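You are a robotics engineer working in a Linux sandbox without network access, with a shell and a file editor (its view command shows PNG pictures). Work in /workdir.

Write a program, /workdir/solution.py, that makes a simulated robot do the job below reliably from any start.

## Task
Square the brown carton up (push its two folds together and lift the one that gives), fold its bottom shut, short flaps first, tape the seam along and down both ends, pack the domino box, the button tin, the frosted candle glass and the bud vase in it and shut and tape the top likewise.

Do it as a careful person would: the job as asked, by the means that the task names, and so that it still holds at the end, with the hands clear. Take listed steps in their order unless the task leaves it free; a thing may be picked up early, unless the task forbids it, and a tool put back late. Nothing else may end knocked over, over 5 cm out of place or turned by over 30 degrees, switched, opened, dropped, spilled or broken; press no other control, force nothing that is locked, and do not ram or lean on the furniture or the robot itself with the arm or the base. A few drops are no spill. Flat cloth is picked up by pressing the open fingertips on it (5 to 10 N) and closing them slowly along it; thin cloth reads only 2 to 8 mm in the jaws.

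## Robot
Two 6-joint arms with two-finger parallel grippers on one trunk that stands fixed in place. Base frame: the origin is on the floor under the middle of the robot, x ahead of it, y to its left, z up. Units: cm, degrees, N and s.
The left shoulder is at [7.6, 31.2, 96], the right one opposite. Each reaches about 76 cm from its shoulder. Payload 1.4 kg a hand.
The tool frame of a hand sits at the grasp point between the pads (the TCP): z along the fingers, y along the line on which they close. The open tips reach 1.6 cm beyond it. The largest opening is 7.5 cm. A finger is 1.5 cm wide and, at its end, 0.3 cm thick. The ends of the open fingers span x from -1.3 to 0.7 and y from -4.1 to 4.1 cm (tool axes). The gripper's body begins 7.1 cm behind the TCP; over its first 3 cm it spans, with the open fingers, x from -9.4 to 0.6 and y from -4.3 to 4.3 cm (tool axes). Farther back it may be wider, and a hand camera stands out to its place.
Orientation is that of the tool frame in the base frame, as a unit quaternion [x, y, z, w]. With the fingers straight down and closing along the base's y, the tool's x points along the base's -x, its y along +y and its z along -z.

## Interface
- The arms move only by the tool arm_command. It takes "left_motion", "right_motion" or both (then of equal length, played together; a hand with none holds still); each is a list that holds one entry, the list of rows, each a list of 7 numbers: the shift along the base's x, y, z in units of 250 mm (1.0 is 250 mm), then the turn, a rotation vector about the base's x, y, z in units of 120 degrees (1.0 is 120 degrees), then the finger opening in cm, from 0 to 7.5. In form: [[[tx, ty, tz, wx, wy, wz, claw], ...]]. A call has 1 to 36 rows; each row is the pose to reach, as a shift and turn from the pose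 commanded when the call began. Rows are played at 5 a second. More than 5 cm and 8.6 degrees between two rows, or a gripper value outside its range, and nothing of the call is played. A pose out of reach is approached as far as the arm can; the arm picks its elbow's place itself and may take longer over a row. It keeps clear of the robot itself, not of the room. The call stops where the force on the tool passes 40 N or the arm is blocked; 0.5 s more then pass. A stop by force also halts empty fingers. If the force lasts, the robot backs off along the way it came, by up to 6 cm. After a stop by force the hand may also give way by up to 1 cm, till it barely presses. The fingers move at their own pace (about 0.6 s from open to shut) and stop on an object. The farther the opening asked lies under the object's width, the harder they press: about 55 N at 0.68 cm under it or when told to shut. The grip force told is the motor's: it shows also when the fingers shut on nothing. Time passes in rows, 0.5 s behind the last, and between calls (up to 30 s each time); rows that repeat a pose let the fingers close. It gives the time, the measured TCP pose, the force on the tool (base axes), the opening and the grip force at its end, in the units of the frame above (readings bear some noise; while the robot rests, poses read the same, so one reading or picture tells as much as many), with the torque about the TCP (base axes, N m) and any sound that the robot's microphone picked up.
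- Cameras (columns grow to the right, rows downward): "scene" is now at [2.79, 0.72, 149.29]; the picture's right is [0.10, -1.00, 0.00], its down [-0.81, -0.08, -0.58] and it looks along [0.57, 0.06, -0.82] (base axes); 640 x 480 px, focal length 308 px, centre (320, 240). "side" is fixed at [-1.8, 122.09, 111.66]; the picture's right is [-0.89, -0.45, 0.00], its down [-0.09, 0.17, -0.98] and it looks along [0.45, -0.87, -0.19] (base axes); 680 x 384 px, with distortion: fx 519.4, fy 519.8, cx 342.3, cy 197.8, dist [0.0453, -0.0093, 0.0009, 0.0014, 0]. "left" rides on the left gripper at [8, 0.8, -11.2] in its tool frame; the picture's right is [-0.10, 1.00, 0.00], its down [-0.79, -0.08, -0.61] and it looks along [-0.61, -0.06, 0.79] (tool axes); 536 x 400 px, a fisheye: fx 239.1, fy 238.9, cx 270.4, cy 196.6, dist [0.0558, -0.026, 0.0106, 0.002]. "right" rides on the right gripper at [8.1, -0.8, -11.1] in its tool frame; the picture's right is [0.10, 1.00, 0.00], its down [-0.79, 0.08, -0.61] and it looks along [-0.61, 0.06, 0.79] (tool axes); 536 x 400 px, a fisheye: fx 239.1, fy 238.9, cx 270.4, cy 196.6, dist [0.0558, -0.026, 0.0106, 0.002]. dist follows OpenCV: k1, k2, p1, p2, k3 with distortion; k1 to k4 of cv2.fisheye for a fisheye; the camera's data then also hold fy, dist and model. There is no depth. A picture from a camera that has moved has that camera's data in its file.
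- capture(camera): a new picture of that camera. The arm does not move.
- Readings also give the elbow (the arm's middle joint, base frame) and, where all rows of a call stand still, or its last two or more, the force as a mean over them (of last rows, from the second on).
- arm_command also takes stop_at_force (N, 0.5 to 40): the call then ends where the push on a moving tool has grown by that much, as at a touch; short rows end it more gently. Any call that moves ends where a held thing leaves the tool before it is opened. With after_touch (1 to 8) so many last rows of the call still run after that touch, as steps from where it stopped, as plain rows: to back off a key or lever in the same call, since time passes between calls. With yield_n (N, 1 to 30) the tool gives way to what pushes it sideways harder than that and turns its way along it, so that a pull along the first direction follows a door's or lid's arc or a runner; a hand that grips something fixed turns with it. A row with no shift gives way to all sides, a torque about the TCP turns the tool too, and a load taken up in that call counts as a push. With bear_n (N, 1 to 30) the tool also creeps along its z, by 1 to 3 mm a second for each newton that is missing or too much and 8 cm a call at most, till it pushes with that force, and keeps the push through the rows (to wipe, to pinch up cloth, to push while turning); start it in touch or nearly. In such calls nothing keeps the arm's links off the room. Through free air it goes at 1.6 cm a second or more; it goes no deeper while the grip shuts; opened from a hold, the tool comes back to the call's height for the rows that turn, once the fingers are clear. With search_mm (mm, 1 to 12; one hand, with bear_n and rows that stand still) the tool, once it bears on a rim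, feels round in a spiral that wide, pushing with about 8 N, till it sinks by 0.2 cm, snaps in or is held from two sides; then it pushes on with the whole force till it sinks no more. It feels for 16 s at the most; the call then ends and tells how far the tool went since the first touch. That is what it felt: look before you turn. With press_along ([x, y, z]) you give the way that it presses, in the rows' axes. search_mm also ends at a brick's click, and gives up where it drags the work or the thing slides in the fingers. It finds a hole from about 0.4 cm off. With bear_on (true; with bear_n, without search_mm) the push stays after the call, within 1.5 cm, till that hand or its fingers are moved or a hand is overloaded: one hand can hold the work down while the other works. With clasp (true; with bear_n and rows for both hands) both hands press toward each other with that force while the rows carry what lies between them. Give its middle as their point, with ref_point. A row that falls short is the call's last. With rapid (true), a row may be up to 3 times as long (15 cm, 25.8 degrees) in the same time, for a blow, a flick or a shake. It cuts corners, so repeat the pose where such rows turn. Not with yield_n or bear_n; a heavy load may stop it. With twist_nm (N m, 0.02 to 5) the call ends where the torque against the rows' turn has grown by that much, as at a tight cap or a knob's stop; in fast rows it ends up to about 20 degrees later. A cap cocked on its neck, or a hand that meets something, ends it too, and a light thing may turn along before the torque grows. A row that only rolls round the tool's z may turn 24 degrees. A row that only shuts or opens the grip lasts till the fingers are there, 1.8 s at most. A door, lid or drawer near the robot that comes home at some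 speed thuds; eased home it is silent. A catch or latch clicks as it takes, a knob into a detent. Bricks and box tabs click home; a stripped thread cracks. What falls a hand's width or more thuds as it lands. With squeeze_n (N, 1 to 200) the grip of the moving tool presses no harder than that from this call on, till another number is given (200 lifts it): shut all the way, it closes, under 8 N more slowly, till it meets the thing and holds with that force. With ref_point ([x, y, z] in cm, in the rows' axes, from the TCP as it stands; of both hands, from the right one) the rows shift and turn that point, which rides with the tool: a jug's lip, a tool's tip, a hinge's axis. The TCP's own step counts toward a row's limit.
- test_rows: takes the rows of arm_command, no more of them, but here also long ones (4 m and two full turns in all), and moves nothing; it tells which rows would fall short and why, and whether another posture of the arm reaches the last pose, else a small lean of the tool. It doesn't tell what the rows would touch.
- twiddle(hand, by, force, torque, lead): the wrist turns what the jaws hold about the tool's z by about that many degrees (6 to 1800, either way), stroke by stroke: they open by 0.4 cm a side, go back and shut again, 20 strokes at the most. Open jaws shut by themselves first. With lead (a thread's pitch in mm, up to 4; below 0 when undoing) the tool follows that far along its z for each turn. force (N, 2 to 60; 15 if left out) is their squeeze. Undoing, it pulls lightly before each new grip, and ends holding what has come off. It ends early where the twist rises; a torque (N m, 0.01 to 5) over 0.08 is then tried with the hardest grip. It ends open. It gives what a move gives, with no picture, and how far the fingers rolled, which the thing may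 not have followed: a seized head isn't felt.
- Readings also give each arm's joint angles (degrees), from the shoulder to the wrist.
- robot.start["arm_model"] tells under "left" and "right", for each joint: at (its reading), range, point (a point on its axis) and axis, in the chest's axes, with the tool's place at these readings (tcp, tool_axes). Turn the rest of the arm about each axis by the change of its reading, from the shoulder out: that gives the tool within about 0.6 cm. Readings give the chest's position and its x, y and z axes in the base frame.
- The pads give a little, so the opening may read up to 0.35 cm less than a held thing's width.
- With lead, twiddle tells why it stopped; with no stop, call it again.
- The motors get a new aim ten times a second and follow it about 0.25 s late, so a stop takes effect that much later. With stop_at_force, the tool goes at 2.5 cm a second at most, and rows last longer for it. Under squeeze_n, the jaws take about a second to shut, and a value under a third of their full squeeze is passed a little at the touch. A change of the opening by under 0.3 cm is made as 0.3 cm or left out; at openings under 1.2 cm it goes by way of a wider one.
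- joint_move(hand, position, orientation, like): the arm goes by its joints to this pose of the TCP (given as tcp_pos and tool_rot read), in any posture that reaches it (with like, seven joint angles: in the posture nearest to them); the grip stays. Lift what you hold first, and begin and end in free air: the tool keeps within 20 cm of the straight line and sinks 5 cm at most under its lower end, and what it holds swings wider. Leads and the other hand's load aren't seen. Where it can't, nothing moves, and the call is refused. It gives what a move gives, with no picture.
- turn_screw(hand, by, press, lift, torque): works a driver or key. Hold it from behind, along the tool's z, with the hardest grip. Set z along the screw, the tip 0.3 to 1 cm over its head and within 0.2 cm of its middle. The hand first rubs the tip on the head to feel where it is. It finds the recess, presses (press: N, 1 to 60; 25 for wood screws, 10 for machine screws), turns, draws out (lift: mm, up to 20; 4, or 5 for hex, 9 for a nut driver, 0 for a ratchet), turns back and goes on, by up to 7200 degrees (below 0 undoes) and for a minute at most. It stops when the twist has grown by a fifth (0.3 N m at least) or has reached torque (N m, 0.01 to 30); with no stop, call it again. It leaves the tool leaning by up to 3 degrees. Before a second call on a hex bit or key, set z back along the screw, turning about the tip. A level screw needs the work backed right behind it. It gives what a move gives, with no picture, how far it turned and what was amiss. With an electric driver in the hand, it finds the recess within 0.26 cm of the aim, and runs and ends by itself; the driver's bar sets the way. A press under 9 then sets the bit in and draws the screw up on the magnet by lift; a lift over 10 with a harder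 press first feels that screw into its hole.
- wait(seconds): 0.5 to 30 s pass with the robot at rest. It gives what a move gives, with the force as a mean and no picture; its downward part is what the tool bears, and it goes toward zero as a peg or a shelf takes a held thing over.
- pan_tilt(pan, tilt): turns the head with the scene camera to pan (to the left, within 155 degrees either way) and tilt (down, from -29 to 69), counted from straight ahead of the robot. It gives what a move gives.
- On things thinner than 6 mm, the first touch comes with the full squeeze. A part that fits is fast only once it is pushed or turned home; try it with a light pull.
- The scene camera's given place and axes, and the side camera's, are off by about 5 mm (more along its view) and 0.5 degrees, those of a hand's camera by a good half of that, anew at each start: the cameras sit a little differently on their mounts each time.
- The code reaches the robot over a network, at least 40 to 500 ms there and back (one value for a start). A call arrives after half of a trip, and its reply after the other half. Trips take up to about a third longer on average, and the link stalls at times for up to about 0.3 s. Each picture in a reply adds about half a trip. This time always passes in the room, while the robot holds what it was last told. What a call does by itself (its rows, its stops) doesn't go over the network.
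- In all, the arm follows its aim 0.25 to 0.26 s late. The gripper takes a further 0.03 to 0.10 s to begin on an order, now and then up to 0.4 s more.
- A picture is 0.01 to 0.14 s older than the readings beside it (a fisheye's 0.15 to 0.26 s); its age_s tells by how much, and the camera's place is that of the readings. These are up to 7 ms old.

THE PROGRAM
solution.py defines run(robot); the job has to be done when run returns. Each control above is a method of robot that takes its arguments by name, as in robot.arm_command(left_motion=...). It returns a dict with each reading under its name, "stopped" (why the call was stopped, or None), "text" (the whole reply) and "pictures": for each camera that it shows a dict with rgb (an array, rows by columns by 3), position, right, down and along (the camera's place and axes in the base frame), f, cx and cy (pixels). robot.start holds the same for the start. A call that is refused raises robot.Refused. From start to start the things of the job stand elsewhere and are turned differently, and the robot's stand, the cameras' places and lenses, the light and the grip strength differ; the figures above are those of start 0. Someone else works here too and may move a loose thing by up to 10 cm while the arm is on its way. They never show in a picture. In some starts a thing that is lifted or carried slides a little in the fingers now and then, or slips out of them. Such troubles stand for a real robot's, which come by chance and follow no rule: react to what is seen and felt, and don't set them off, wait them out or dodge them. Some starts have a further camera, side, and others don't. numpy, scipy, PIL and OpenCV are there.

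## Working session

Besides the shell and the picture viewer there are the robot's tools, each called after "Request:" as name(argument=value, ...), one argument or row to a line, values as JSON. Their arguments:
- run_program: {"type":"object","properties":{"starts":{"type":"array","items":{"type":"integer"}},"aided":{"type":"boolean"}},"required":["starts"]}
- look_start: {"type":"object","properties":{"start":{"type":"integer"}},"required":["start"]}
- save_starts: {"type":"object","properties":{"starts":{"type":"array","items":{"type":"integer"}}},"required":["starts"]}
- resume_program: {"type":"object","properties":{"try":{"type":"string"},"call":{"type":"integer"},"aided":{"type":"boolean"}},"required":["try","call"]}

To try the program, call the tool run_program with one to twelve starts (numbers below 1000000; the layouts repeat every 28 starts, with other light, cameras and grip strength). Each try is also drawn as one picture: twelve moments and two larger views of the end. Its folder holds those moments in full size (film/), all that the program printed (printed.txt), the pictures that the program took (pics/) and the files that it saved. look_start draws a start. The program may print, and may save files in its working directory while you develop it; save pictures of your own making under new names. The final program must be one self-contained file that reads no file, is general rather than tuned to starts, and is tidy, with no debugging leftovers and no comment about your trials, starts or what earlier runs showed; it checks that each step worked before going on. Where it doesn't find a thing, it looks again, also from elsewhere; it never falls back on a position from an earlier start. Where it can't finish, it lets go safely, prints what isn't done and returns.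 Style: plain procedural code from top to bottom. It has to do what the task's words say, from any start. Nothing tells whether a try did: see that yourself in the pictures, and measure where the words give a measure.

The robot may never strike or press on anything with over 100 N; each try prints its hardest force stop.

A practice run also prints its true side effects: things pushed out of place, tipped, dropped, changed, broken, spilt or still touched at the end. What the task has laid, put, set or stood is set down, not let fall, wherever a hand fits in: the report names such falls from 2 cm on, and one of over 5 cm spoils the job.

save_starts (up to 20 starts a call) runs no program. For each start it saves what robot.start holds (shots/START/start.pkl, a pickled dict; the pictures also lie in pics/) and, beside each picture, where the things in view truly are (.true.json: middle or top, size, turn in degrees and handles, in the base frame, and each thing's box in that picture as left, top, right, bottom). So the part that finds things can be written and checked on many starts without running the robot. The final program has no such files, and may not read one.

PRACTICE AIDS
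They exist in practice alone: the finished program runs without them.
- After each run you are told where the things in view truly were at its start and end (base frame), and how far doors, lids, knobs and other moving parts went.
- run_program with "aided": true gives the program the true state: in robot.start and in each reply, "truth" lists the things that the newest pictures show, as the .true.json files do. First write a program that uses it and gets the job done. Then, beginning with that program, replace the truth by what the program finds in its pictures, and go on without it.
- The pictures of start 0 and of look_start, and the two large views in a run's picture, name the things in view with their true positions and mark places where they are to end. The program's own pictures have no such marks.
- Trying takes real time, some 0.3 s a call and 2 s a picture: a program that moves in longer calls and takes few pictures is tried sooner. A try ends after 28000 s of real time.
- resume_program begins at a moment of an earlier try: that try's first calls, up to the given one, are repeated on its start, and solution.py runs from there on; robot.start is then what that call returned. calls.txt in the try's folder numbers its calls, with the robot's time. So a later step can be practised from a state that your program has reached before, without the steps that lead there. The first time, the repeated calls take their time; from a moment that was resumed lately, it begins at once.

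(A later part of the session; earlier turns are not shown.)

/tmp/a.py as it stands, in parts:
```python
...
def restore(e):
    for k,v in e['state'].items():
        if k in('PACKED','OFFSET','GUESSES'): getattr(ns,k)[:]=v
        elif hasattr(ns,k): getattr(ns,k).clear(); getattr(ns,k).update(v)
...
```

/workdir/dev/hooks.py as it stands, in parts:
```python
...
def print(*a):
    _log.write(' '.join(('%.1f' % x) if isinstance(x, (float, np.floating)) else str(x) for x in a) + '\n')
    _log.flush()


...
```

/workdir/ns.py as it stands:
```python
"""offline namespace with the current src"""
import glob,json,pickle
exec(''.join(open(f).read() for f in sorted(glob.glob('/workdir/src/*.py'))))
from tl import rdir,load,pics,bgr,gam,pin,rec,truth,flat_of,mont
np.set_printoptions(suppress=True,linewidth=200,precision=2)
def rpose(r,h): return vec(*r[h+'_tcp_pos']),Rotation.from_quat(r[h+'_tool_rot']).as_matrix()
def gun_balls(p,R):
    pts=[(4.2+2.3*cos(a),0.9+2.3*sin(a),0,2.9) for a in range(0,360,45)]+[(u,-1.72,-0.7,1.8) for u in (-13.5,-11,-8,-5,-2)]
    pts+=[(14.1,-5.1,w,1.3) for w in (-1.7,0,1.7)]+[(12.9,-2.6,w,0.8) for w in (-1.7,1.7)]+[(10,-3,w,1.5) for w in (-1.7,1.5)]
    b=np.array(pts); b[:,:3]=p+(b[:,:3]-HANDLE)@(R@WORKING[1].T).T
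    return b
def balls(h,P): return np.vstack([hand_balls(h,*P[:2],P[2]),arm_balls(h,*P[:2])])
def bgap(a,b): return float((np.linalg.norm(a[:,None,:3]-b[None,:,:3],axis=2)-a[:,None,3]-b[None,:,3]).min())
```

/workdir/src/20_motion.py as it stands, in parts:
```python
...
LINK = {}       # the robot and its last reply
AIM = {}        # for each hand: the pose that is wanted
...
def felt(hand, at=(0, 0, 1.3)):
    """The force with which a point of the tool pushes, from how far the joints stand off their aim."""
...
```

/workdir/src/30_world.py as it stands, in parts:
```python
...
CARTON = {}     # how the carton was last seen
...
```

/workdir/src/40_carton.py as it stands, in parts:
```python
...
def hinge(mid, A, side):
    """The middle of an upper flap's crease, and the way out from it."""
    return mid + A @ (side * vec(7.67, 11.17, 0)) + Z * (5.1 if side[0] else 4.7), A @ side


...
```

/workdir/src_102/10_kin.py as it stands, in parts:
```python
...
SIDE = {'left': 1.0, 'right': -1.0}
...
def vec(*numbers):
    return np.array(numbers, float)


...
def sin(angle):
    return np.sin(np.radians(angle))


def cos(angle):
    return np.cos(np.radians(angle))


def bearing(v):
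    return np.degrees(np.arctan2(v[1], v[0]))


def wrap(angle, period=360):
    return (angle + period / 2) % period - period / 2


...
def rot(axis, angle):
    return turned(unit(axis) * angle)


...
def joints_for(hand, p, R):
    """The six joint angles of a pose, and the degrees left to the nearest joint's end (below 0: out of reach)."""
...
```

```bash
cd /workdir && ./py roll.py 105_start5 256 305 | cut -c1-110 | sed 's/ w \[.*\] tilt/ t/' | awk 'NR<4 || NR%2==0 || NR>24'; echo; ./py roll.py 105_start40 226 270 | cut -c1-110 | sed 's/ w \[.*\] tilt/ t/'| awk 'NR<4 || NR%2==0 || NR>24'; echo;  ./py roll.py 105_start44 247 330 | cut -c1-110 | sed 's/ w \[.*\] tilt/ t/' | awk 'NR<4 || NR%2==0 || NR>24'; grep -B3 -A3 -m2 'a pose was out of reach' runs/105_start44/log.txt | cut -c1-330
```

```text
269 [-10.5 8.5 80. 0. 0. ] -> [ -0.4 -10.7 9.1]  TRUE [  1.6 -12.4   8.7] t 72  
270 [-10.5 8. 80. 0. 0. ] -> [ -0.3 -10.9 8.9]  TRUE [  1.9 -12.6   8.5] t 71  
272 [-15. 7. 82. 0. 0.] -> [ -0.2 -15.3 7.9]  TRUE [  0.7 -16.9   7.4] t 73  
273 [-14.5 0. 84. 0. 0. ] -> [ 0.1 -14.6 1.1]  TRUE [  1.  -16.3   0.5] t 74  
275 [-12.6 -1.2 84. 7. 0. ] -> [ -0.9 -10. -1.8]  TRUE [ -0.3 -12.7  -2.6] t 79  
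277 [-12.6 0.8 84. 7. 0. ] -> [ -0.4 -10. -0.2]  TRUE [ -0.  -12.6  -1.1] t 80  
279 [-12.6 2.8 84. 7. 0. ] -> [ -0.2 -10. 1.6]  TRUE [  0.3 -12.6   0.6] t 80 ['rip'] 
281 [-12.6 3.8 83. 1.5 0. ] -> [ 0.4 -10.7 3.1]  TRUE [  0.9 -12.5   2.2] t 78  
283 [-12.6 5.4 83. 1.5 0. ] -> [ 0.2 -10.7 4.4]  TRUE [  0.8 -12.5   3.5] t 78  
285 [-12.6 7. 83. 1.5 0. ] -> [ 0.1 -10.8 5.9]  TRUE [  0.8 -12.5   5.1] t 78  
287 [-9.6 6.9 80. 0. 0.5] -> [ 0.2 -9.9 6.9]  TRUE [  0.9 -10.5   6.6] t 71  
289 [-9.4 6.7 77. 0. 4. ] -> [-0.4 -9.2 6.6]  TRUE [ 0.3 -9.9  6.5] t 68  
291 [-6. 6.7 73. 0. 9. ] -> [-0.1 -6.9 6.1]  TRUE [ 0.8 -7.8  6.6] t 63 ['rip'] 
296 [ 3. 6.7 55. 0. 9. ] -> [-0.5 3.7 5.6]  TRUE [1.2 3.2 6.6] t 47 ['rip, rip'] 
297 [ 7. 6.7 46. 0. 9. ] -> [-0.6 7.3 5.4]  TRUE [1.1 7.2 6.5] t 40 ['rip'] 
298 [10.8 6.7 41. 0. 9. ] -> [-0.6 10.5 5.3]  TRUE [ 1.1 10.5  6.5] t 34 ['rip'] 
299 [12.8 6.7 40. 0. 2. ] -> [ 0.5 13.6 5.9]  TRUE [ 1.7 14.   6.8] t 35  
300 [14.2 6.7 38. 0. 0. ] -> [ 1.5 14.7 7.6]  TRUE [ 2.7 15.   8.9] t 31  
301 [14.2 3.8 38. 0. 0. ] -> [ 0.4 14.1 4.5]  TRUE [ 1.6 14.6  5.6] t 31  
302 [13.4 3.6 38. 0. 0. ] -> [ 0.5 13.6 4.1]  TRUE [ 1.5 14.1  5.3] t 31  
303 [12.6 3.6 38. -7. 0. ] -> [-4.1 7.8 5.2]  TRUE [-3.2  8.2  6.6] t 24 ['snap'] 

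239 [-10.5 8.5 80. 0. 0. ] -> [ 0.4 -10.8 9.3]  TRUE [ -1.4 -10.1   9.3] t 77  
240 [-10.5 8. 80. 0. 0. ] -> [ 0.3 -10.9 8.8]  TRUE [ -1.4 -10.2   8.8] t 76  
242 [-15. 7. 82. 0. 0.] -> [ -0.5 -12.8 6.4]  TRUE [ -0.9 -13.1   6.5] t 78  
243 [-14.5 0. 84. 0. 0. ] -> [ 0.3 -14. 0.4]  TRUE [  0.2 -14.3   0.3] t 81  
245 [-12.6 -1.2 84. 7. 0. ] -> [ -0.1 -10.8 -1.6]  TRUE [ -0.8 -12.6  -1.6] t 81  
247 [-12.6 0.8 84. 7. 0. ] -> [ -0.4 -10.3 0.1]  TRUE [ -0.3 -12.5  -0.2] t 82  
249 [-12.6 2.8 84. 7. 0. ] -> [ -0.2 -10.2 1.8]  TRUE [ -0.6 -12.6   1.3] t 82  
251 [-12.6 3.8 83. 1.5 0. ] -> [ 0.1 -11.6 3.1]  TRUE [ -0.2 -12.6   3.1] t 81  
253 [-12.6 5.4 83. 1.5 0. ] -> [ 0.4 -11.5 4.7]  TRUE [  0.2 -12.5   4.6] t 81  
255 [-12.6 7. 83. 1.5 0. ] -> [ 0.2 -11. 5.9]  TRUE [  0.4 -11.9   5.9] t 80  
257 [-9.6 6.9 80. 0. 0.5] -> [ 0.1 -10.1 6.6]  TRUE [-0.1 -9.8  6.6] t 75  
259 [-9.4 6.7 77. 0. 4. ] -> [-0.2 -9.3 6.3]  TRUE [-0.5 -9.1  6.5] t 72  
261 [-6. 6.7 73. 0. 9. ] -> [-0.3 -6.5 6. ]  TRUE [-0.7 -6.5  6.5] t 67 ['rip'] 
266 [ 3. 6.7 55. 0. 9. ] -> [-0.1 3.5 6. ]  TRUE [-0.2  3.8  6.5] t 51 ['rip, rip'] 
267 [ 7. 6.7 46. 0. 9. ] -> [0. 7.2 5.9]  TRUE [-0.4  7.8  6.4] t 42 ['rip'] 
268 [10.8 6.7 41. 0. 9. ] -> [-5.3 15.9 -3.6]  TRUE [-6.  16.4 -3.7] t 48 ['rip, snap'] 

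260 [-10.5 8.5 80. 0. 0. ] -> [ -0.3 -11.5 8.5]  TRUE [ -0.1 -11.6   8.2] t 78  
261 [-10.5 8. 80. 0. 0. ] -> [ -0.2 -11.7 8.2]  TRUE [  0.  -11.7   7.9] t 78  
263 [-15. 7. 82. 0. 0.] -> [ -0.1 -16.1 7.2]  TRUE [ -0.4 -16.1   7. ] t 80  
264 [-14.5 0. 84. 0. 0. ] -> [ 0.1 -15.1 0.5]  TRUE [ -0.2 -14.9   0.3] t 83  
266 [-12.6 -1.2 84. 7. 0. ] -> [ -0.6 -11.4 -2.3]  TRUE [ -1.  -12.5  -2.5] t 85  
268 [-12.6 0.8 84. 7. 0. ] -> [ -0.4 -11.2 -0.6]  TRUE [ -1.1 -12.5  -1.2] t 85  
270 [-12.6 2.8 84. 7. 0. ] -> [ -0.1 -11. 1.4]  TRUE [ -0.8 -12.6   0.7] t 85 ['rip'] 
272 [-12.6 3.8 83. 1.5 0. ] -> [ 0.3 -12.3 2.8]  TRUE [ -0.1 -12.5   2.4] t 84 ['rip'] 
274 [-12.6 5.4 83. 1.5 0. ] -> [ 0.3 -12.3 4.4]  TRUE [ -0.1 -12.4   4.1] t 84  
276 [-12.6 7. 83. 1.5 0. ] -> [ 0.1 -12. 6.4]  TRUE [ -0.2 -12.3   6. ] t 83  
278 [-9.6 6.9 80. 0. 0.5] -> [ 0.2 -10.4 6.9]  TRUE [ -0.2 -10.2   6.5] t 77  
280 [-9.6 6.9 80. 0. 0.5] -> [-0. -9.8 6.9]  TRUE [-0.4 -9.5  6.5] t 77  
282 [-9.2 6.7 75. 0. 8. ] -> [-0.3 -8.7 6.5]  TRUE [-0.5 -8.5  6.5] t 73  
284 [-3. 6.7 72. 0. 9. ] -> [ 0.1 -3.2 6.4]  TRUE [-0.4 -3.2  6.5] t 69 ['rip'] 
288 [ 3. 6.7 55. 0. 9. ] -> [0. 3.5 6.3]  TRUE [-0.2  3.5  6.4] t 52 ['rip, rip'] 
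289 [ 7. 6.7 46. 0. 9. ] -> [0. 7.3 6.3]  TRUE [-0.4  7.2  6.4] t 43 ['rip'] 
290 [10.8 6.7 41. 0. 9. ] -> [-0.3 10.9 6.2]  TRUE [-1.  10.8  6.4] t 39 ['rip'] 
291 [12.8 6.7 40. 0. 2. ] -> [-0.4 13.9 5. ]  TRUE [-1.5 13.9  4.8] t 40  
292 [14.2 6.7 38. 0. 0. ] -> [ 1. 15. 6.8]  TRUE [-0.2 15.   6.7] t 37  
293 [14.2 3.8 38. 0. 0. ] -> [ 0.4 14.5 3.8]  TRUE [-0.7 14.9  3.5] t 37  
294 [13.4 3.6 38. 0. 0. ] -> [ 0.5 13.4 4. ]  TRUE [-0.7 13.6  3.8] t 36  
295 [12.6 3.6 38. -7. 0. ] -> [-0.8 11.7 4.4]  TRUE [-1.4 12.7  4. ] t 36 ['rip'] 
296 [12.6 1.5 41. -7. 0. ] -> [-0.6 11.6 1.3]  TRUE [-1.2 12.6  0.8] t 39 ['rip'] 
297 [12.6 0.2 41. -7. 0. ] -> [-0.3 11.6 0.1]  TRUE [-1.  12.6 -0.3] t 39  
298 [12.6 0.3 46. -6. 0. ] -> [-0.1 11.6 0.2]  TRUE [-0.9 12.6 -0.4] t 44  
299 [12.6 0.3 51. -6. 0. ] -> [-0. 11.5 0.2]  TRUE [-0.8 12.5 -0.3] t 48 ['snap'] 
     wall 86.8 bot -1 -5 67 0 [42.1 -2.5 86.8] -2.6
#146 t=298 | R [50.5 -2.9 98. ] e[0.2 0.6 1.5] r[ 3. -1.  1.] F[ 0. -0. -3.] g3.96  ["right hand out of reach, approached as far as the arm can: row 1 (row 1: the arm can't take that pose from this posture; short by 0.0 cm and 3.0 degre"]
IN open_carton:1531 fold_first:984 grip:282
Trouble: a pose was out of reach
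#147 t=302 | L [ 40.1  14.5 103.9] e[ 0.   0.1 -0.1] r[ 0.  1. -0.] F[ 0. -0.  0.] g6.19 | R [ 47.3  -7.3 103.2] e[ 0.1 -0.5 -0.8] r[-1.  0. -0.] F[-0. -0.  1.] g6.15  
#148 t=306 | L [ 30.1  42.  106.1] e[0.1 0.  0.1] r[-0. -0.  0.] F[-0.  0. -0.] g7.48 | R [ 30.4 -42.6 105.3] e[ 0.4 -0.6 -0.7] r[-0. -0.  0.] F[-2.  1.  5.] g7.46  
MARK 10 open_carton  148 t=306
--
#300 t=584 | R [ 19.2   4.8 106.1] e[ 0.3 -0.6  0.5] r[ 2. -1. -0.] F[ 4.  8. -3.] g2.18  
#301 t=588 | R [ 20.2 -17.4 120.4] e[ 1.1 -0.4 -0.1] r[-0. -2. -3.] F[-4. -1. -1.] g2.18  ["right hand out of reach, approached as far as the arm can: row 15 (row 15: the arm can't take that pose from this posture; short by 0.5 cm and 1.0 deg"]
IN seal:1593 tape:1233
Trouble: a pose was out of reach
#302 t=591 | L [47.5  5.5 94.2] e[ 4.9 -4.1 -9.8] r[ 0. 10. -0.] F[ 2. 20. 30.] g7.46 | R [ 19.2 -16.9 123.4] e[0.1 2.8 7.4] r[  9. -11.  13.] F[-12. -31. -13.] g2.18  ['right hand out of reach, approached as far as the arm can: row 10 (row 10: joint 5 at its end (1 is at the shoulder); short by 0.8 cm and 1.0 degrees)']
Trouble: a pose was out of reach
#303 t=593 | L [49.2  3.8 93.5] e[  7.3  -6.7 -10.5] r[-3. 10. -1.] F[ 3. 26. 33.] g7.46 | R [ 18.9 -16.4 125.7] e[0.5 2.8 9.7] r[10. -8.  2.] F[-163.  -89. -212.] g2.18  ['left hand out of reach, approached as far as the arm can: row 3 (row 3: joint 4 at its end (1 is at the shoulder); short by 0.9 cm and 1.0 degrees)']
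```

```bash
cd /workdir && grep -v '^#' runs/105_start31/log.txt | sed -n '/^MARK 11/,/^Trouble: the flaps do not/p' | awk '/^    push/{printf "(%s %s)", $2,$3; next} /^     wall/{n++; if(n%3) next} {print}' | cut -c1-170; cat > t.py <<'EOF'
from ev import *
for e in rec('105_start44'):
    if e['n'] in (145,146,300,301,302) : print(e['n'],e['r']['right_joint angles'], joints_for('right',*e['aim']['right'][:2]), [l for l in e['r']['text'].split('\n') if 'reach' in l])
EOF
./py t.py
```

```text
MARK 11 shut_short_flaps  149 t=265
    see 12025/0.97 (1) [43.  -2.8 86.6] turn 1.3 shear -2.0 flaps [-3.0, -3.0, 76.0, 2.0] ERR [ 0.5 -0.1 -0. ] 0.6 max 0.7
(-4.4 2.5)     wall 87.9 bot -1 -2 65 13 [42.6 -3.3 86.8] -0.4
(5.2 2.8)(14.0 3.3)(20.6 4.0)     wall 86.5 bot -2 -2 65 26 [43.2 -3.2 86.6] 1.1
(24.7 5.0)(37.0 4.9)(47.3 5.2)     wall 86.6 bot -2 -2 65 62 [43.2 -3.2 86.6] 1.1
(60.0 5.1)(63.9 6.1)(68.7 7.1)     wall 87.2 bot -2 -1 65 112 [43.3 -5.5 86.6] 0.4
MARK 11 shut_short_flaps  166 t=289
    see 11198/0.96 10871/0.97 (2) [43.8 -5.9 86.6] turn 2.8 shear -2.0 flaps [2.0, -2.0, 73.0, 58.0] ERR [ 0.3  0.  -0.1] 0.1 max 0.6
     wall 87.4 bot -2 -1 152 144 [43.5 -6.1 86.6] 0.7
     wall 87.3 bot -1 -1 108 109 [43.2 -5.8 86.6] 0.7
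MARK 11 shut_short_flaps  175 t=310
    see 11253/0.97 11163/0.97 (2) [43.6 -5.8 86.6] turn 3.4 shear -2.0 flaps [2.0, -2.0, 91.0, 96.0] ERR [0.3 0.  0.3] 0.3 max 1.2
MARK 12 shut_long_flaps  176 t=310
    see 11261/0.97 (1) [43.6 -5.8 86.6] turn 3.2 shear -2.0 flaps [2.0, -2.0, 91.0, 96.0] ERR [0.3 0.  0.3] 0.1 max 1.2
     wall 87.3 bot -1 -1 104 104 [44.  -6.1 86.7] -1.1
MARK 12 shut_long_flaps  184 t=329
    see 7162/0.94 3157/0.45 (2) [48.1 -3.9 86.6] turn 70.2 shear -2.0 flaps [-2.0, 4.0, 98.0, 100.0] ERR [-0.2 -0.3  0.1] 1.0 max 0.6
     wall 87.4 bot 7 6 93 92 [48.4 -4.6 86.7] 69.1
(-4.3 2.5)(0.5 3.5)(8.0 4.0)     wall 87.4 bot 17 7 91 92 [48.5 -4.4 86.8] 68.3
(13.7 4.9)(23.3 5.2)(24.3 6.6)     wall 87.4 bot 26 7 91 92 [48.5 -4.3 86.6] 68.5
(24.8 8.1)(26.5 9.4)(31.2 10.4)     wall 87.4 bot 40 7 91 92 [48.5 -4.3 86.6] 68.1
(39.4 10.9)(56.6 10.2)(64.4 10.8)     wall 87.4 bot 89 8 91 92 [48.5 -4.2 86.6] 68.3
(79.4 10.4)MARK 12 shut_long_flaps  204 t=357
    see 7905/0.97 7793/0.97 (2) [48.8 -3.6 86.6] turn 71.1 shear -2.0 flaps [2.0, 51.0, 92.0, 95.0] ERR [ 0.  -0.2 -0.1] 0.3 max 0.4
     wall 87.4 bot 47 10 91 92 [48.7 -3.4 86.7] 70.1
(-5.7 2.7)(3.9 3.0)(9.9 3.8)     wall 87.4 bot 47 22 91 92 [48.8 -3.2 87.3] 70.5
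(19.4 4.1)(26.9 4.7)(26.6 6.3)     wall 87.4 bot 47 27 91 92 [48.8 -3.3 87. ] 70.1
(27.2 7.8)(30.8 8.9)(32.6 10.2)     wall 87.4 bot 47 31 91 92 [48.8 -3.7 86.6] 70.1
(36.7 11.2)(35.6 12.9)(39.6 14.0)     wall 87.4 bot 47 30 91 92 [48.8 -3.7 86.6] 70.1
(41.0 15.4)(61.1 14.3)(86.6 12.5)     wall 87.4 bot 47 19 91 92 [48.5 -4.6 86.6] 70.1
MARK 12 shut_long_flaps  226 t=386
    see 6918/0.94 6890/0.94 (2) [48.2 -6.6 86.6] turn 71.9 shear -2.0 flaps [28.0, 50.0, 89.0, 94.0] ERR [ 0.1 -0.2 -0. ] 0.7 max 0.4
     wall 87.4 bot 46 19 91 92 [48.3 -6.2 86.7] 70.6
(1.8 2.0)(15.3 2.0)(25.0 2.3)     wall 87.4 bot 46 29 91 92 [48.5 -6.7 87.1] 70.3
(28.0 3.5)(28.3 5.0)(29.9 6.4)     wall 87.4 bot 46 29 91 92 [48.5 -6.7 86.9] 70.3
(31.3 7.7)(34.9 8.8)(34.4 10.4)     wall 87.4 bot 46 30 91 92 [48.5 -6.8 86.6] 70.5
(37.3 11.6)(39.0 13.0)(40.1 14.4)     wall 87.4 bot 46 32 91 92 [48.5 -6.8 86.6] 70.6
(43.5 15.5)(53.8 15.7)(74.9 14.5)     wall 87.4 bot 46 18 91 92 [48.2 -7.7 86.6] 70.3
MARK 12 shut_long_flaps  248 t=416
    see 6956/0.93 7009/0.93 (2) [47.9 -9.2 86.6] turn 73.4 shear -2.0 flaps [28.0, 49.0, 89.0, 94.0] ERR [ 0.1 -0.2 -0.1] 0.9 max 0.6
     wall 87.4 bot 46 19 91 92 [48.  -8.6 86.7] 72.2
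(4.2 2.0)(16.5 2.0)(22.9 2.7)     wall 87.4 bot 46 32 91 92 [48.  -9.2 86.8] 72.3
(28.5 3.6)(28.2 5.2)(30.3 6.4)     wall 87.4 bot 46 33 91 92 [47.9 -9.2 86.6] 71.8
(31.8 7.8)(32.8 9.2)(34.5 10.6)     wall 87.4 bot 46 33 91 92 [47.9 -9.2 86.6] 71.8
(35.3 12.0)(40.6 12.9)(39.5 14.6)     wall 87.4 bot 46 33 91 92 [47.9 -9.2 86.6] 71.9
(44.3 15.5)(49.9 16.4)(62.8 16.3)     wall 87.4 bot 46 23 91 92 [47.8 -9.7 86.6] 72.6
(77.1 16.0)MARK 12 shut_long_flaps  271 t=445
    see 7161/0.95 7213/0.95 (2) [ 47.8 -11.7  86.6] turn 75.6 shear -2.0 flaps [23.0, 48.0, 88.0, 93.0] ERR [ 0.1 -0.  -0. ] 1.3 max 0.4
     wall 87.4 bot 46 17 91 92
(7.9 2.0)(19.8 2.0)     wall 87.4 bot 46 34 91 92 [ 48.1 -11.4  86.7] 74.9
(26.5 2.7)(28.4 4.0)(28.6 5.5)     wall 87.4 bot 46 34 91 92 [ 48.2 -11.5  86.6] 74.1
(29.2 7.0)(30.6 8.4)(31.6 9.8)     wall 87.4 bot 46 37 91 92 [ 48.1 -11.6  86.6] 73.8
(33.5 11.1)(34.2 12.6)(36.2 13.9)     wall 87.4 bot 46 37 91 92 [ 48.1 -11.7  86.6] 73.7
(36.8 15.4)(39.4 16.6)(40.2 18.1)IN shut_long_flaps:1578
Trouble: a flap is stuck
MARK 12 shut_long_flaps  291 t=473
    see 7292/0.96 7352/0.96 (2) [ 47.4 -11.3  86.6] turn 82.4 shear -2.0 flaps [23.0, 48.0, 88.0, 93.0] ERR [ 0.1  0.1 -0. ] 0.7 max 0.4
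     wall 87.4 bot 46 19 91 92
(3.3 2.0)(19.3 2.0)     wall 87.4 bot 46 31 91 92 [ 47.6 -11.1  86.8] 80.7
(25.5 2.7)(27.2 4.1)(28.8 5.4)     wall 87.4 bot 46 36 91 92 [ 47.8 -11.2  86.6] 80.6
(31.2 6.7)(31.3 8.2)(33.3 9.5)     wall 87.4 bot 46 42 91 92 [ 47.8 -11.2  86.6] 80.6
(38.8 10.4)(48.5 10.7)(60.2 10.7)     wall 87.4 bot 46 68 91 92 [ 47.8 -11.3  86.6] 80.6
(62.1 12.0)(65.4 13.2)(73.4 13.7)     wall 87.4 bot 46 90 91 92 [ 47.7 -11.6  86.6] 80.3
MARK 12 shut_long_flaps  312 t=501
    see 7557/0.98 7490/0.98 (2) [ 47.9 -12.8  86.6] turn 85.6 shear -2.0 flaps [51.0, 47.0, 88.0, 93.0] ERR [ 0.1  0.1 -0. ] 0.3 max 0.4
MARK 13 seal  313 t=501
    see 7550/0.98 (1) [ 47.9 -12.8  86.6] turn 85.4 shear -2.0 flaps [51.0, 47.0, 88.0, 93.0] ERR [ 0.1  0.1 -0. ] 0.1 max 0.4
     wall 87.4 bot 46 47 91 92
    look box [0.0, -0.4] 0; tin [-0.2, -0.3] -2; vase [0.0, 0.3]; glass [-0.1, 0.7]; tall [0.1, -0.3] -2; short [0.0, -0.5] -1; gun [0.4, 0.5] 0
hand sees tape gun 7.5 [ 0.3 -1.4] 0.0
width tape gun 21.8
    red tape gun c=[37.1, -45.1, 76.9] y=8.0 t=0
MARK 13 seal  327 t=522
    see 7529/0.98 (1) [ 48.  -12.8  86.6] turn 85.4 shear -2.0 flaps [51.0, 47.0, 88.0, 93.0] ERR [ 0.2  0.1 -0. ] 0.1 max 0.5
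    look box [0.0, -0.5] 0; tin [-0.2, -0.3] 2; vase [0.0, 0.3]; glass [-0.2, 0.7]; tall [0.1, -0.3] -2; short [0.0, -0.5] -2; gun [0.2, 0.5] 2
hand sees tape gun 7.0 [ 0.3 -1.4] -1.5
width tape gun 21.8
    red tape gun c=[35.9, -43.5, 76.9] y=42.0 t=0
MARK 13 seal  341 t=541
    see 7536/0.98 (1) [ 47.9 -12.8  86.6] turn 85.6 shear -2.0 flaps [51.0, 47.0, 88.0, 93.0] ERR [ 0.1  0.1 -0. ] 0.3 max 0.4
    look box [0.0, -0.4] 0; tin [-0.2, -0.3] -2; vase [0.0, 0.3]; glass [-0.1, 0.7]; tall [0.1, -0.3] -2; short [0.0, -0.5] -0; gun [0.3, 0.4] 2
hand sees tape gun 6.1 [ 0.1 -2.3] -1.5
width tape gun 21.8
    red tape gun c=[35.6, -42.8, 76.9] y=22.0 t=0
    see 7572/0.98 (1) [ 47.9 -12.8  86.6] turn 85.4 shear -2.0 flaps [51.0, 47.0, 88.0, 93.0] ERR [ 0.1  0.1 -0. ] 0.1 max 0.4
     wall 87.4 bot 46 47 91 92
ROLL [-10.5   8.5  80.    0.    0. ] -> [-0.2 -9.7  9.3] trim [0.1 0.  0. ] 
ROLL [-10.5   8.   80.    0.    0. ] -> [ 0.  -9.7  9.1] trim [0.1 0.  0. ] 
held 4.4 [50.  -8.8 87.8 -2.  90.  80.2 90.  90. ] [2.1 4.  2.4]
IN 
Trouble: the flaps do not lie shut
145 [19.7, 48.8, 0.0, 43.3, 69.5, 39.4, -59.6] (array([ 19.83,  49.1 ,  45.  ,  69.64,  41.65, -59.56]), np.float64(18.36461910868732)) []
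146 [19.7, 48.8, 0.0, 43.3, 69.5, 39.2, -59.5] (array([ 19.74,  48.78,  43.4 ,  69.43,  39.21, -59.57]), np.float64(18.57066621617588)) ["right hand out of reach, approached as far as the arm can: row 1 (row 1: the arm can't take that pose from this posture; short by 0.0 cm and 3.0 degrees)"]
300 [77.8, -27.3, 0.0, 149.2, -26.7, 99.6, -39.9] (array([ 78.58, -25.8 , 147.11, -23.56,  99.89, -39.09]), np.float64(27.88848464231802)) []
301 [-10.6, -53.2, 0.0, 112.4, 59.9, 15.2, -65.8] (array([-10.67, -53.12, 112.29,  60.04,  15.16, -65.97]), np.float64(13.160693980395152)) ["right hand out of reach, approached as far as the arm can: row 15 (row 15: the arm can't take that pose from this posture; short by 0.5 cm and 1.0 degrees)"]
302 [-13.9, -49.7, 0.0, 105.2, 69.5, 7.6, -82.6] (array([-14.04, -49.46, 104.89,  70.53,   7.53, -83.51]), np.float64(5.53050653884695)) ['right hand out of reach, approached as far as the arm can: row 10 (row 10: joint 5 at its end (1 is at the shoulder); short by 0.8 cm and 1.0 degrees)']
```

```bash
cd /workdir && cat > flap.py <<'EOF'
"""flap.py RUN n0 n1 hand: tip track against the true long flap"""
import sys; from ev import *
run,a,b,hand=sys.argv[1],int(sys.argv[2]),int(sys.argv[3]),sys.argv[4]
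seen=set()
for e in rec(run):
    n=e['n']
    if a<=n<=b and n not in seen:
        seen.add(n); T=e['truth']; restore(e)
        f,k=vec(*T['brown carton']['centre']),vec(*T['brown carton back wall']['centre']); m=(f+k)/2
        A=rot(Z,CARTON['turn']+wrap(bearing(k-f)-CARTON['turn'],180))
        root,out=hinge(m,A,X*SIDE[hand]); which='back' if (k-f)@out>0 else 'front'
        ang=T['brown carton %s %s flap'%(which,'top' if CARTON['shut'] else 'bottom')]['now']
        p,R=rpose(e['r'],hand); tip=p+1.5*R[:,2]-root; pa,Ra=e['aim'][hand][:2]; ta=pa+1.5*Ra[:,2]-root
        i,u=-tip@out,tip[2]
        AIM[hand]=e['aim'][hand]; LINK['reply']=e['r']; F=felt(hand)
        print(n,'flap %.0f'%ang,'tip in %.1f up %.1f side %.1f | along %.1f off %.1f'%(i,u,tip@A[:,1],i*sin(ang)+u*cos(ang),-i*cos(ang)+u*sin(ang)),'lean %.0f'%np.degrees(np.arctan2(-R[:,2]@out,-R[2,2])),'roll %.0f'%np.degrees(np.arcsin(R[2,1])),'yaw %.0f'%np.degrees(np.arcsin(R[:,1]@out)),'F in %.1f down %.1f'%(-F@out,-F[2]),'z %.1f'%m[2])
EOF
./py flap.py 105_start31 208 224 left; echo; ./py flap.py 105_start31 188 201 right;  echo; ./py flap.py 103_start30 203 215 left
```

```text
208 flap 1 tip in -2.1 up 5.4 side 0.0 | along 5.3 off 2.3 lean 13 roll 15 yaw 2 F in -0.1 down 0.2 z 86.6
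209 flap 10 tip in -0.8 up 5.0 side -0.1 | along 4.8 off 1.6 lean 14 roll 15 yaw 0 F in 1.8 down -0.2 z 86.7
210 flap 11 tip in 0.3 up 5.4 side -0.2 | along 5.3 off 0.7 lean 13 roll 16 yaw -1 F in 2.6 down 1.8 z 87.2
211 flap 17 tip in 0.9 up 5.4 side -0.2 | along 5.4 off 0.6 lean 12 roll 17 yaw -1 F in 3.2 down 1.9 z 87.2
212 flap 22 tip in 1.9 up 5.1 side -0.2 | along 5.5 off 0.1 lean 13 roll 18 yaw -0 F in 3.5 down 2.3 z 87.3
213 flap 28 tip in 2.3 up 4.5 side -0.2 | along 5.1 off 0.1 lean 13 roll 17 yaw 0 F in 3.7 down 1.8 z 87.1
214 flap 27 tip in 2.2 up 4.4 side -0.1 | along 5.0 off 0.1 lean 14 roll 16 yaw 0 F in 6.0 down 3.5 z 87.0
215 flap 27 tip in 2.3 up 4.4 side -0.0 | along 5.0 off -0.0 lean 14 roll 15 yaw 1 F in 6.8 down 4.4 z 87.0
216 flap 29 tip in 2.1 up 4.0 side 0.3 | along 4.5 off 0.1 lean 14 roll 14 yaw 0 F in 8.0 down 4.1 z 86.8
217 flap 30 tip in 1.8 up 3.4 side 0.6 | along 3.9 off 0.2 lean 14 roll 12 yaw 0 F in 9.4 down 4.3 z 86.6
218 flap 31 tip in 1.3 up 2.2 side 1.5 | along 2.5 off 0.0 lean 14 roll 9 yaw 1 F in 10.6 down 3.3 z 86.6
219 flap 31 tip in 1.2 up 2.2 side 1.4 | along 2.5 off 0.1 lean 14 roll 10 yaw 1 F in 11.6 down 5.6 z 86.6
220 flap 30 tip in 1.4 up 2.1 side 1.5 | along 2.5 off -0.1 lean 14 roll 10 yaw 0 F in 12.2 down 6.2 z 86.6
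221 flap 30 tip in 1.1 up 1.6 side 1.6 | along 1.9 off -0.1 lean 15 roll 8 yaw 1 F in 12.9 down 7.3 z 86.6
222 flap 32 tip in 0.6 up 0.5 side 2.1 | along 0.7 off -0.3 lean 15 roll 6 yaw 2 F in 13.6 down 6.6 z 86.6
223 flap 22 tip in 0.3 up 0.2 side 2.1 | along 0.3 off -0.3 lean 24 roll 2 yaw 4 F in 9.9 down 12.7 z 86.6
224 flap 19 tip in 0.1 up 0.2 side 2.0 | along 0.2 off -0.0 lean 27 roll 3 yaw 4 F in 7.4 down 12.0 z 86.6

188 flap -1 tip in -1.7 up 5.3 side 0.0 | along 5.3 off 1.6 lean 18 roll 0 yaw 2 F in 0.4 down 0.4 z 86.6
189 flap 7 tip in -0.3 up 5.3 side 0.2 | along 5.2 off 0.9 lean 19 roll -0 yaw 1 F in 1.8 down 0.2 z 86.7
190 flap 9 tip in -0.0 up 5.3 side 0.4 | along 5.3 off 0.9 lean 17 roll 1 yaw 1 F in 3.0 down 0.5 z 86.7
191 flap 14 tip in 0.7 up 5.2 side 0.4 | along 5.2 off 0.6 lean 17 roll 1 yaw 1 F in 3.7 down 0.8 z 86.8
192 flap 17 tip in 1.2 up 5.2 side 0.4 | along 5.3 off 0.3 lean 17 roll 1 yaw 1 F in 4.2 down 1.3 z 86.8
193 flap 23 tip in 2.0 up 5.2 side 0.2 | along 5.6 off 0.2 lean 18 roll 0 yaw 0 F in 4.6 down 1.9 z 86.6
194 flap 26 tip in 1.7 up 4.1 side 0.6 | along 4.4 off 0.2 lean 17 roll 1 yaw 0 F in 6.0 down 1.2 z 86.6
195 flap 26 tip in 1.7 up 4.0 side 0.6 | along 4.3 off 0.2 lean 17 roll 1 yaw 0 F in 7.2 down 2.2 z 86.6
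196 flap 27 tip in 1.8 up 3.9 side 0.6 | along 4.3 off 0.2 lean 17 roll 1 yaw 1 F in 8.2 down 2.8 z 86.6
197 flap 31 tip in 2.1 up 3.8 side 0.4 | along 4.3 off 0.2 lean 18 roll 1 yaw 1 F in 8.9 down 3.7 z 86.6
198 flap 40 tip in 2.6 up 3.4 side 0.5 | along 4.3 off 0.3 lean 20 roll 1 yaw 1 F in 8.9 down 4.9 z 86.6
199 flap 59 tip in 3.3 up 2.5 side 0.5 | along 4.1 off 0.4 lean 23 roll 1 yaw 1 F in 7.4 down 5.1 z 86.6
200 flap 67 tip in 3.5 up 2.0 side 0.5 | along 4.0 off 0.4 lean 30 roll -0 yaw 0 F in 6.9 down 10.3 z 86.6
201 flap 89 tip in 3.8 up 1.0 side 0.5 | along 3.8 off 0.9 lean 33 roll 0 yaw 0 F in 5.5 down 10.8 z 86.6

203 flap 1 tip in -2.5 up 5.2 side 0.2 | along 5.1 off 2.6 lean 16 roll 7 yaw 2 F in 0.2 down 0.2 z 86.6
204 flap 8 tip in -0.8 up 5.3 side 0.0 | along 5.1 off 1.5 lean 17 roll 8 yaw 1 F in 1.7 down 0.5 z 86.7
205 flap 9 tip in 0.0 up 5.5 side -0.0 | along 5.5 off 0.9 lean 16 roll 9 yaw 1 F in 2.4 down 1.8 z 87.0
206 flap 14 tip in 0.6 up 5.4 side -0.0 | along 5.4 off 0.7 lean 15 roll 9 yaw 2 F in 3.5 down 2.1 z 87.0
207 flap 19 tip in 1.3 up 5.2 side -0.1 | along 5.4 off 0.4 lean 15 roll 9 yaw 2 F in 3.9 down 2.3 z 87.0
208 flap 23 tip in 1.7 up 4.9 side 0.1 | along 5.1 off 0.3 lean 15 roll 7 yaw 2 F in 4.7 down 2.8 z 87.0
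209 flap 25 tip in 1.4 up 4.3 side 0.2 | along 4.5 off 0.5 lean 15 roll 6 yaw 2 F in 6.5 down 2.4 z 86.8
210 flap 25 tip in 1.5 up 4.3 side 0.2 | along 4.5 off 0.5 lean 15 roll 6 yaw 2 F in 7.8 down 3.6 z 86.8
211 flap 28 tip in 1.7 up 4.1 side 0.2 | along 4.4 off 0.4 lean 16 roll 6 yaw 2 F in 8.7 down 3.9 z 86.8
212 flap 40 tip in 2.5 up 3.6 side 0.2 | along 4.4 off 0.4 lean 18 roll 4 yaw 1 F in 8.5 down 3.7 z 86.7
213 flap 58 tip in 3.3 up 2.4 side 0.2 | along 4.1 off 0.3 lean 24 roll 3 yaw 1 F in 6.5 down 3.7 z 86.6
214 flap 67 tip in 3.5 up 1.8 side 0.1 | along 3.9 off 0.3 lean 32 roll -1 yaw 2 F in 5.3 down 7.6 z 86.6
215 flap 90 tip in 3.7 up 0.6 side 0.1 | along 3.7 off 0.6 lean 34 roll 0 yaw 3 F in 3.5 down 10.2 z 86.6
```

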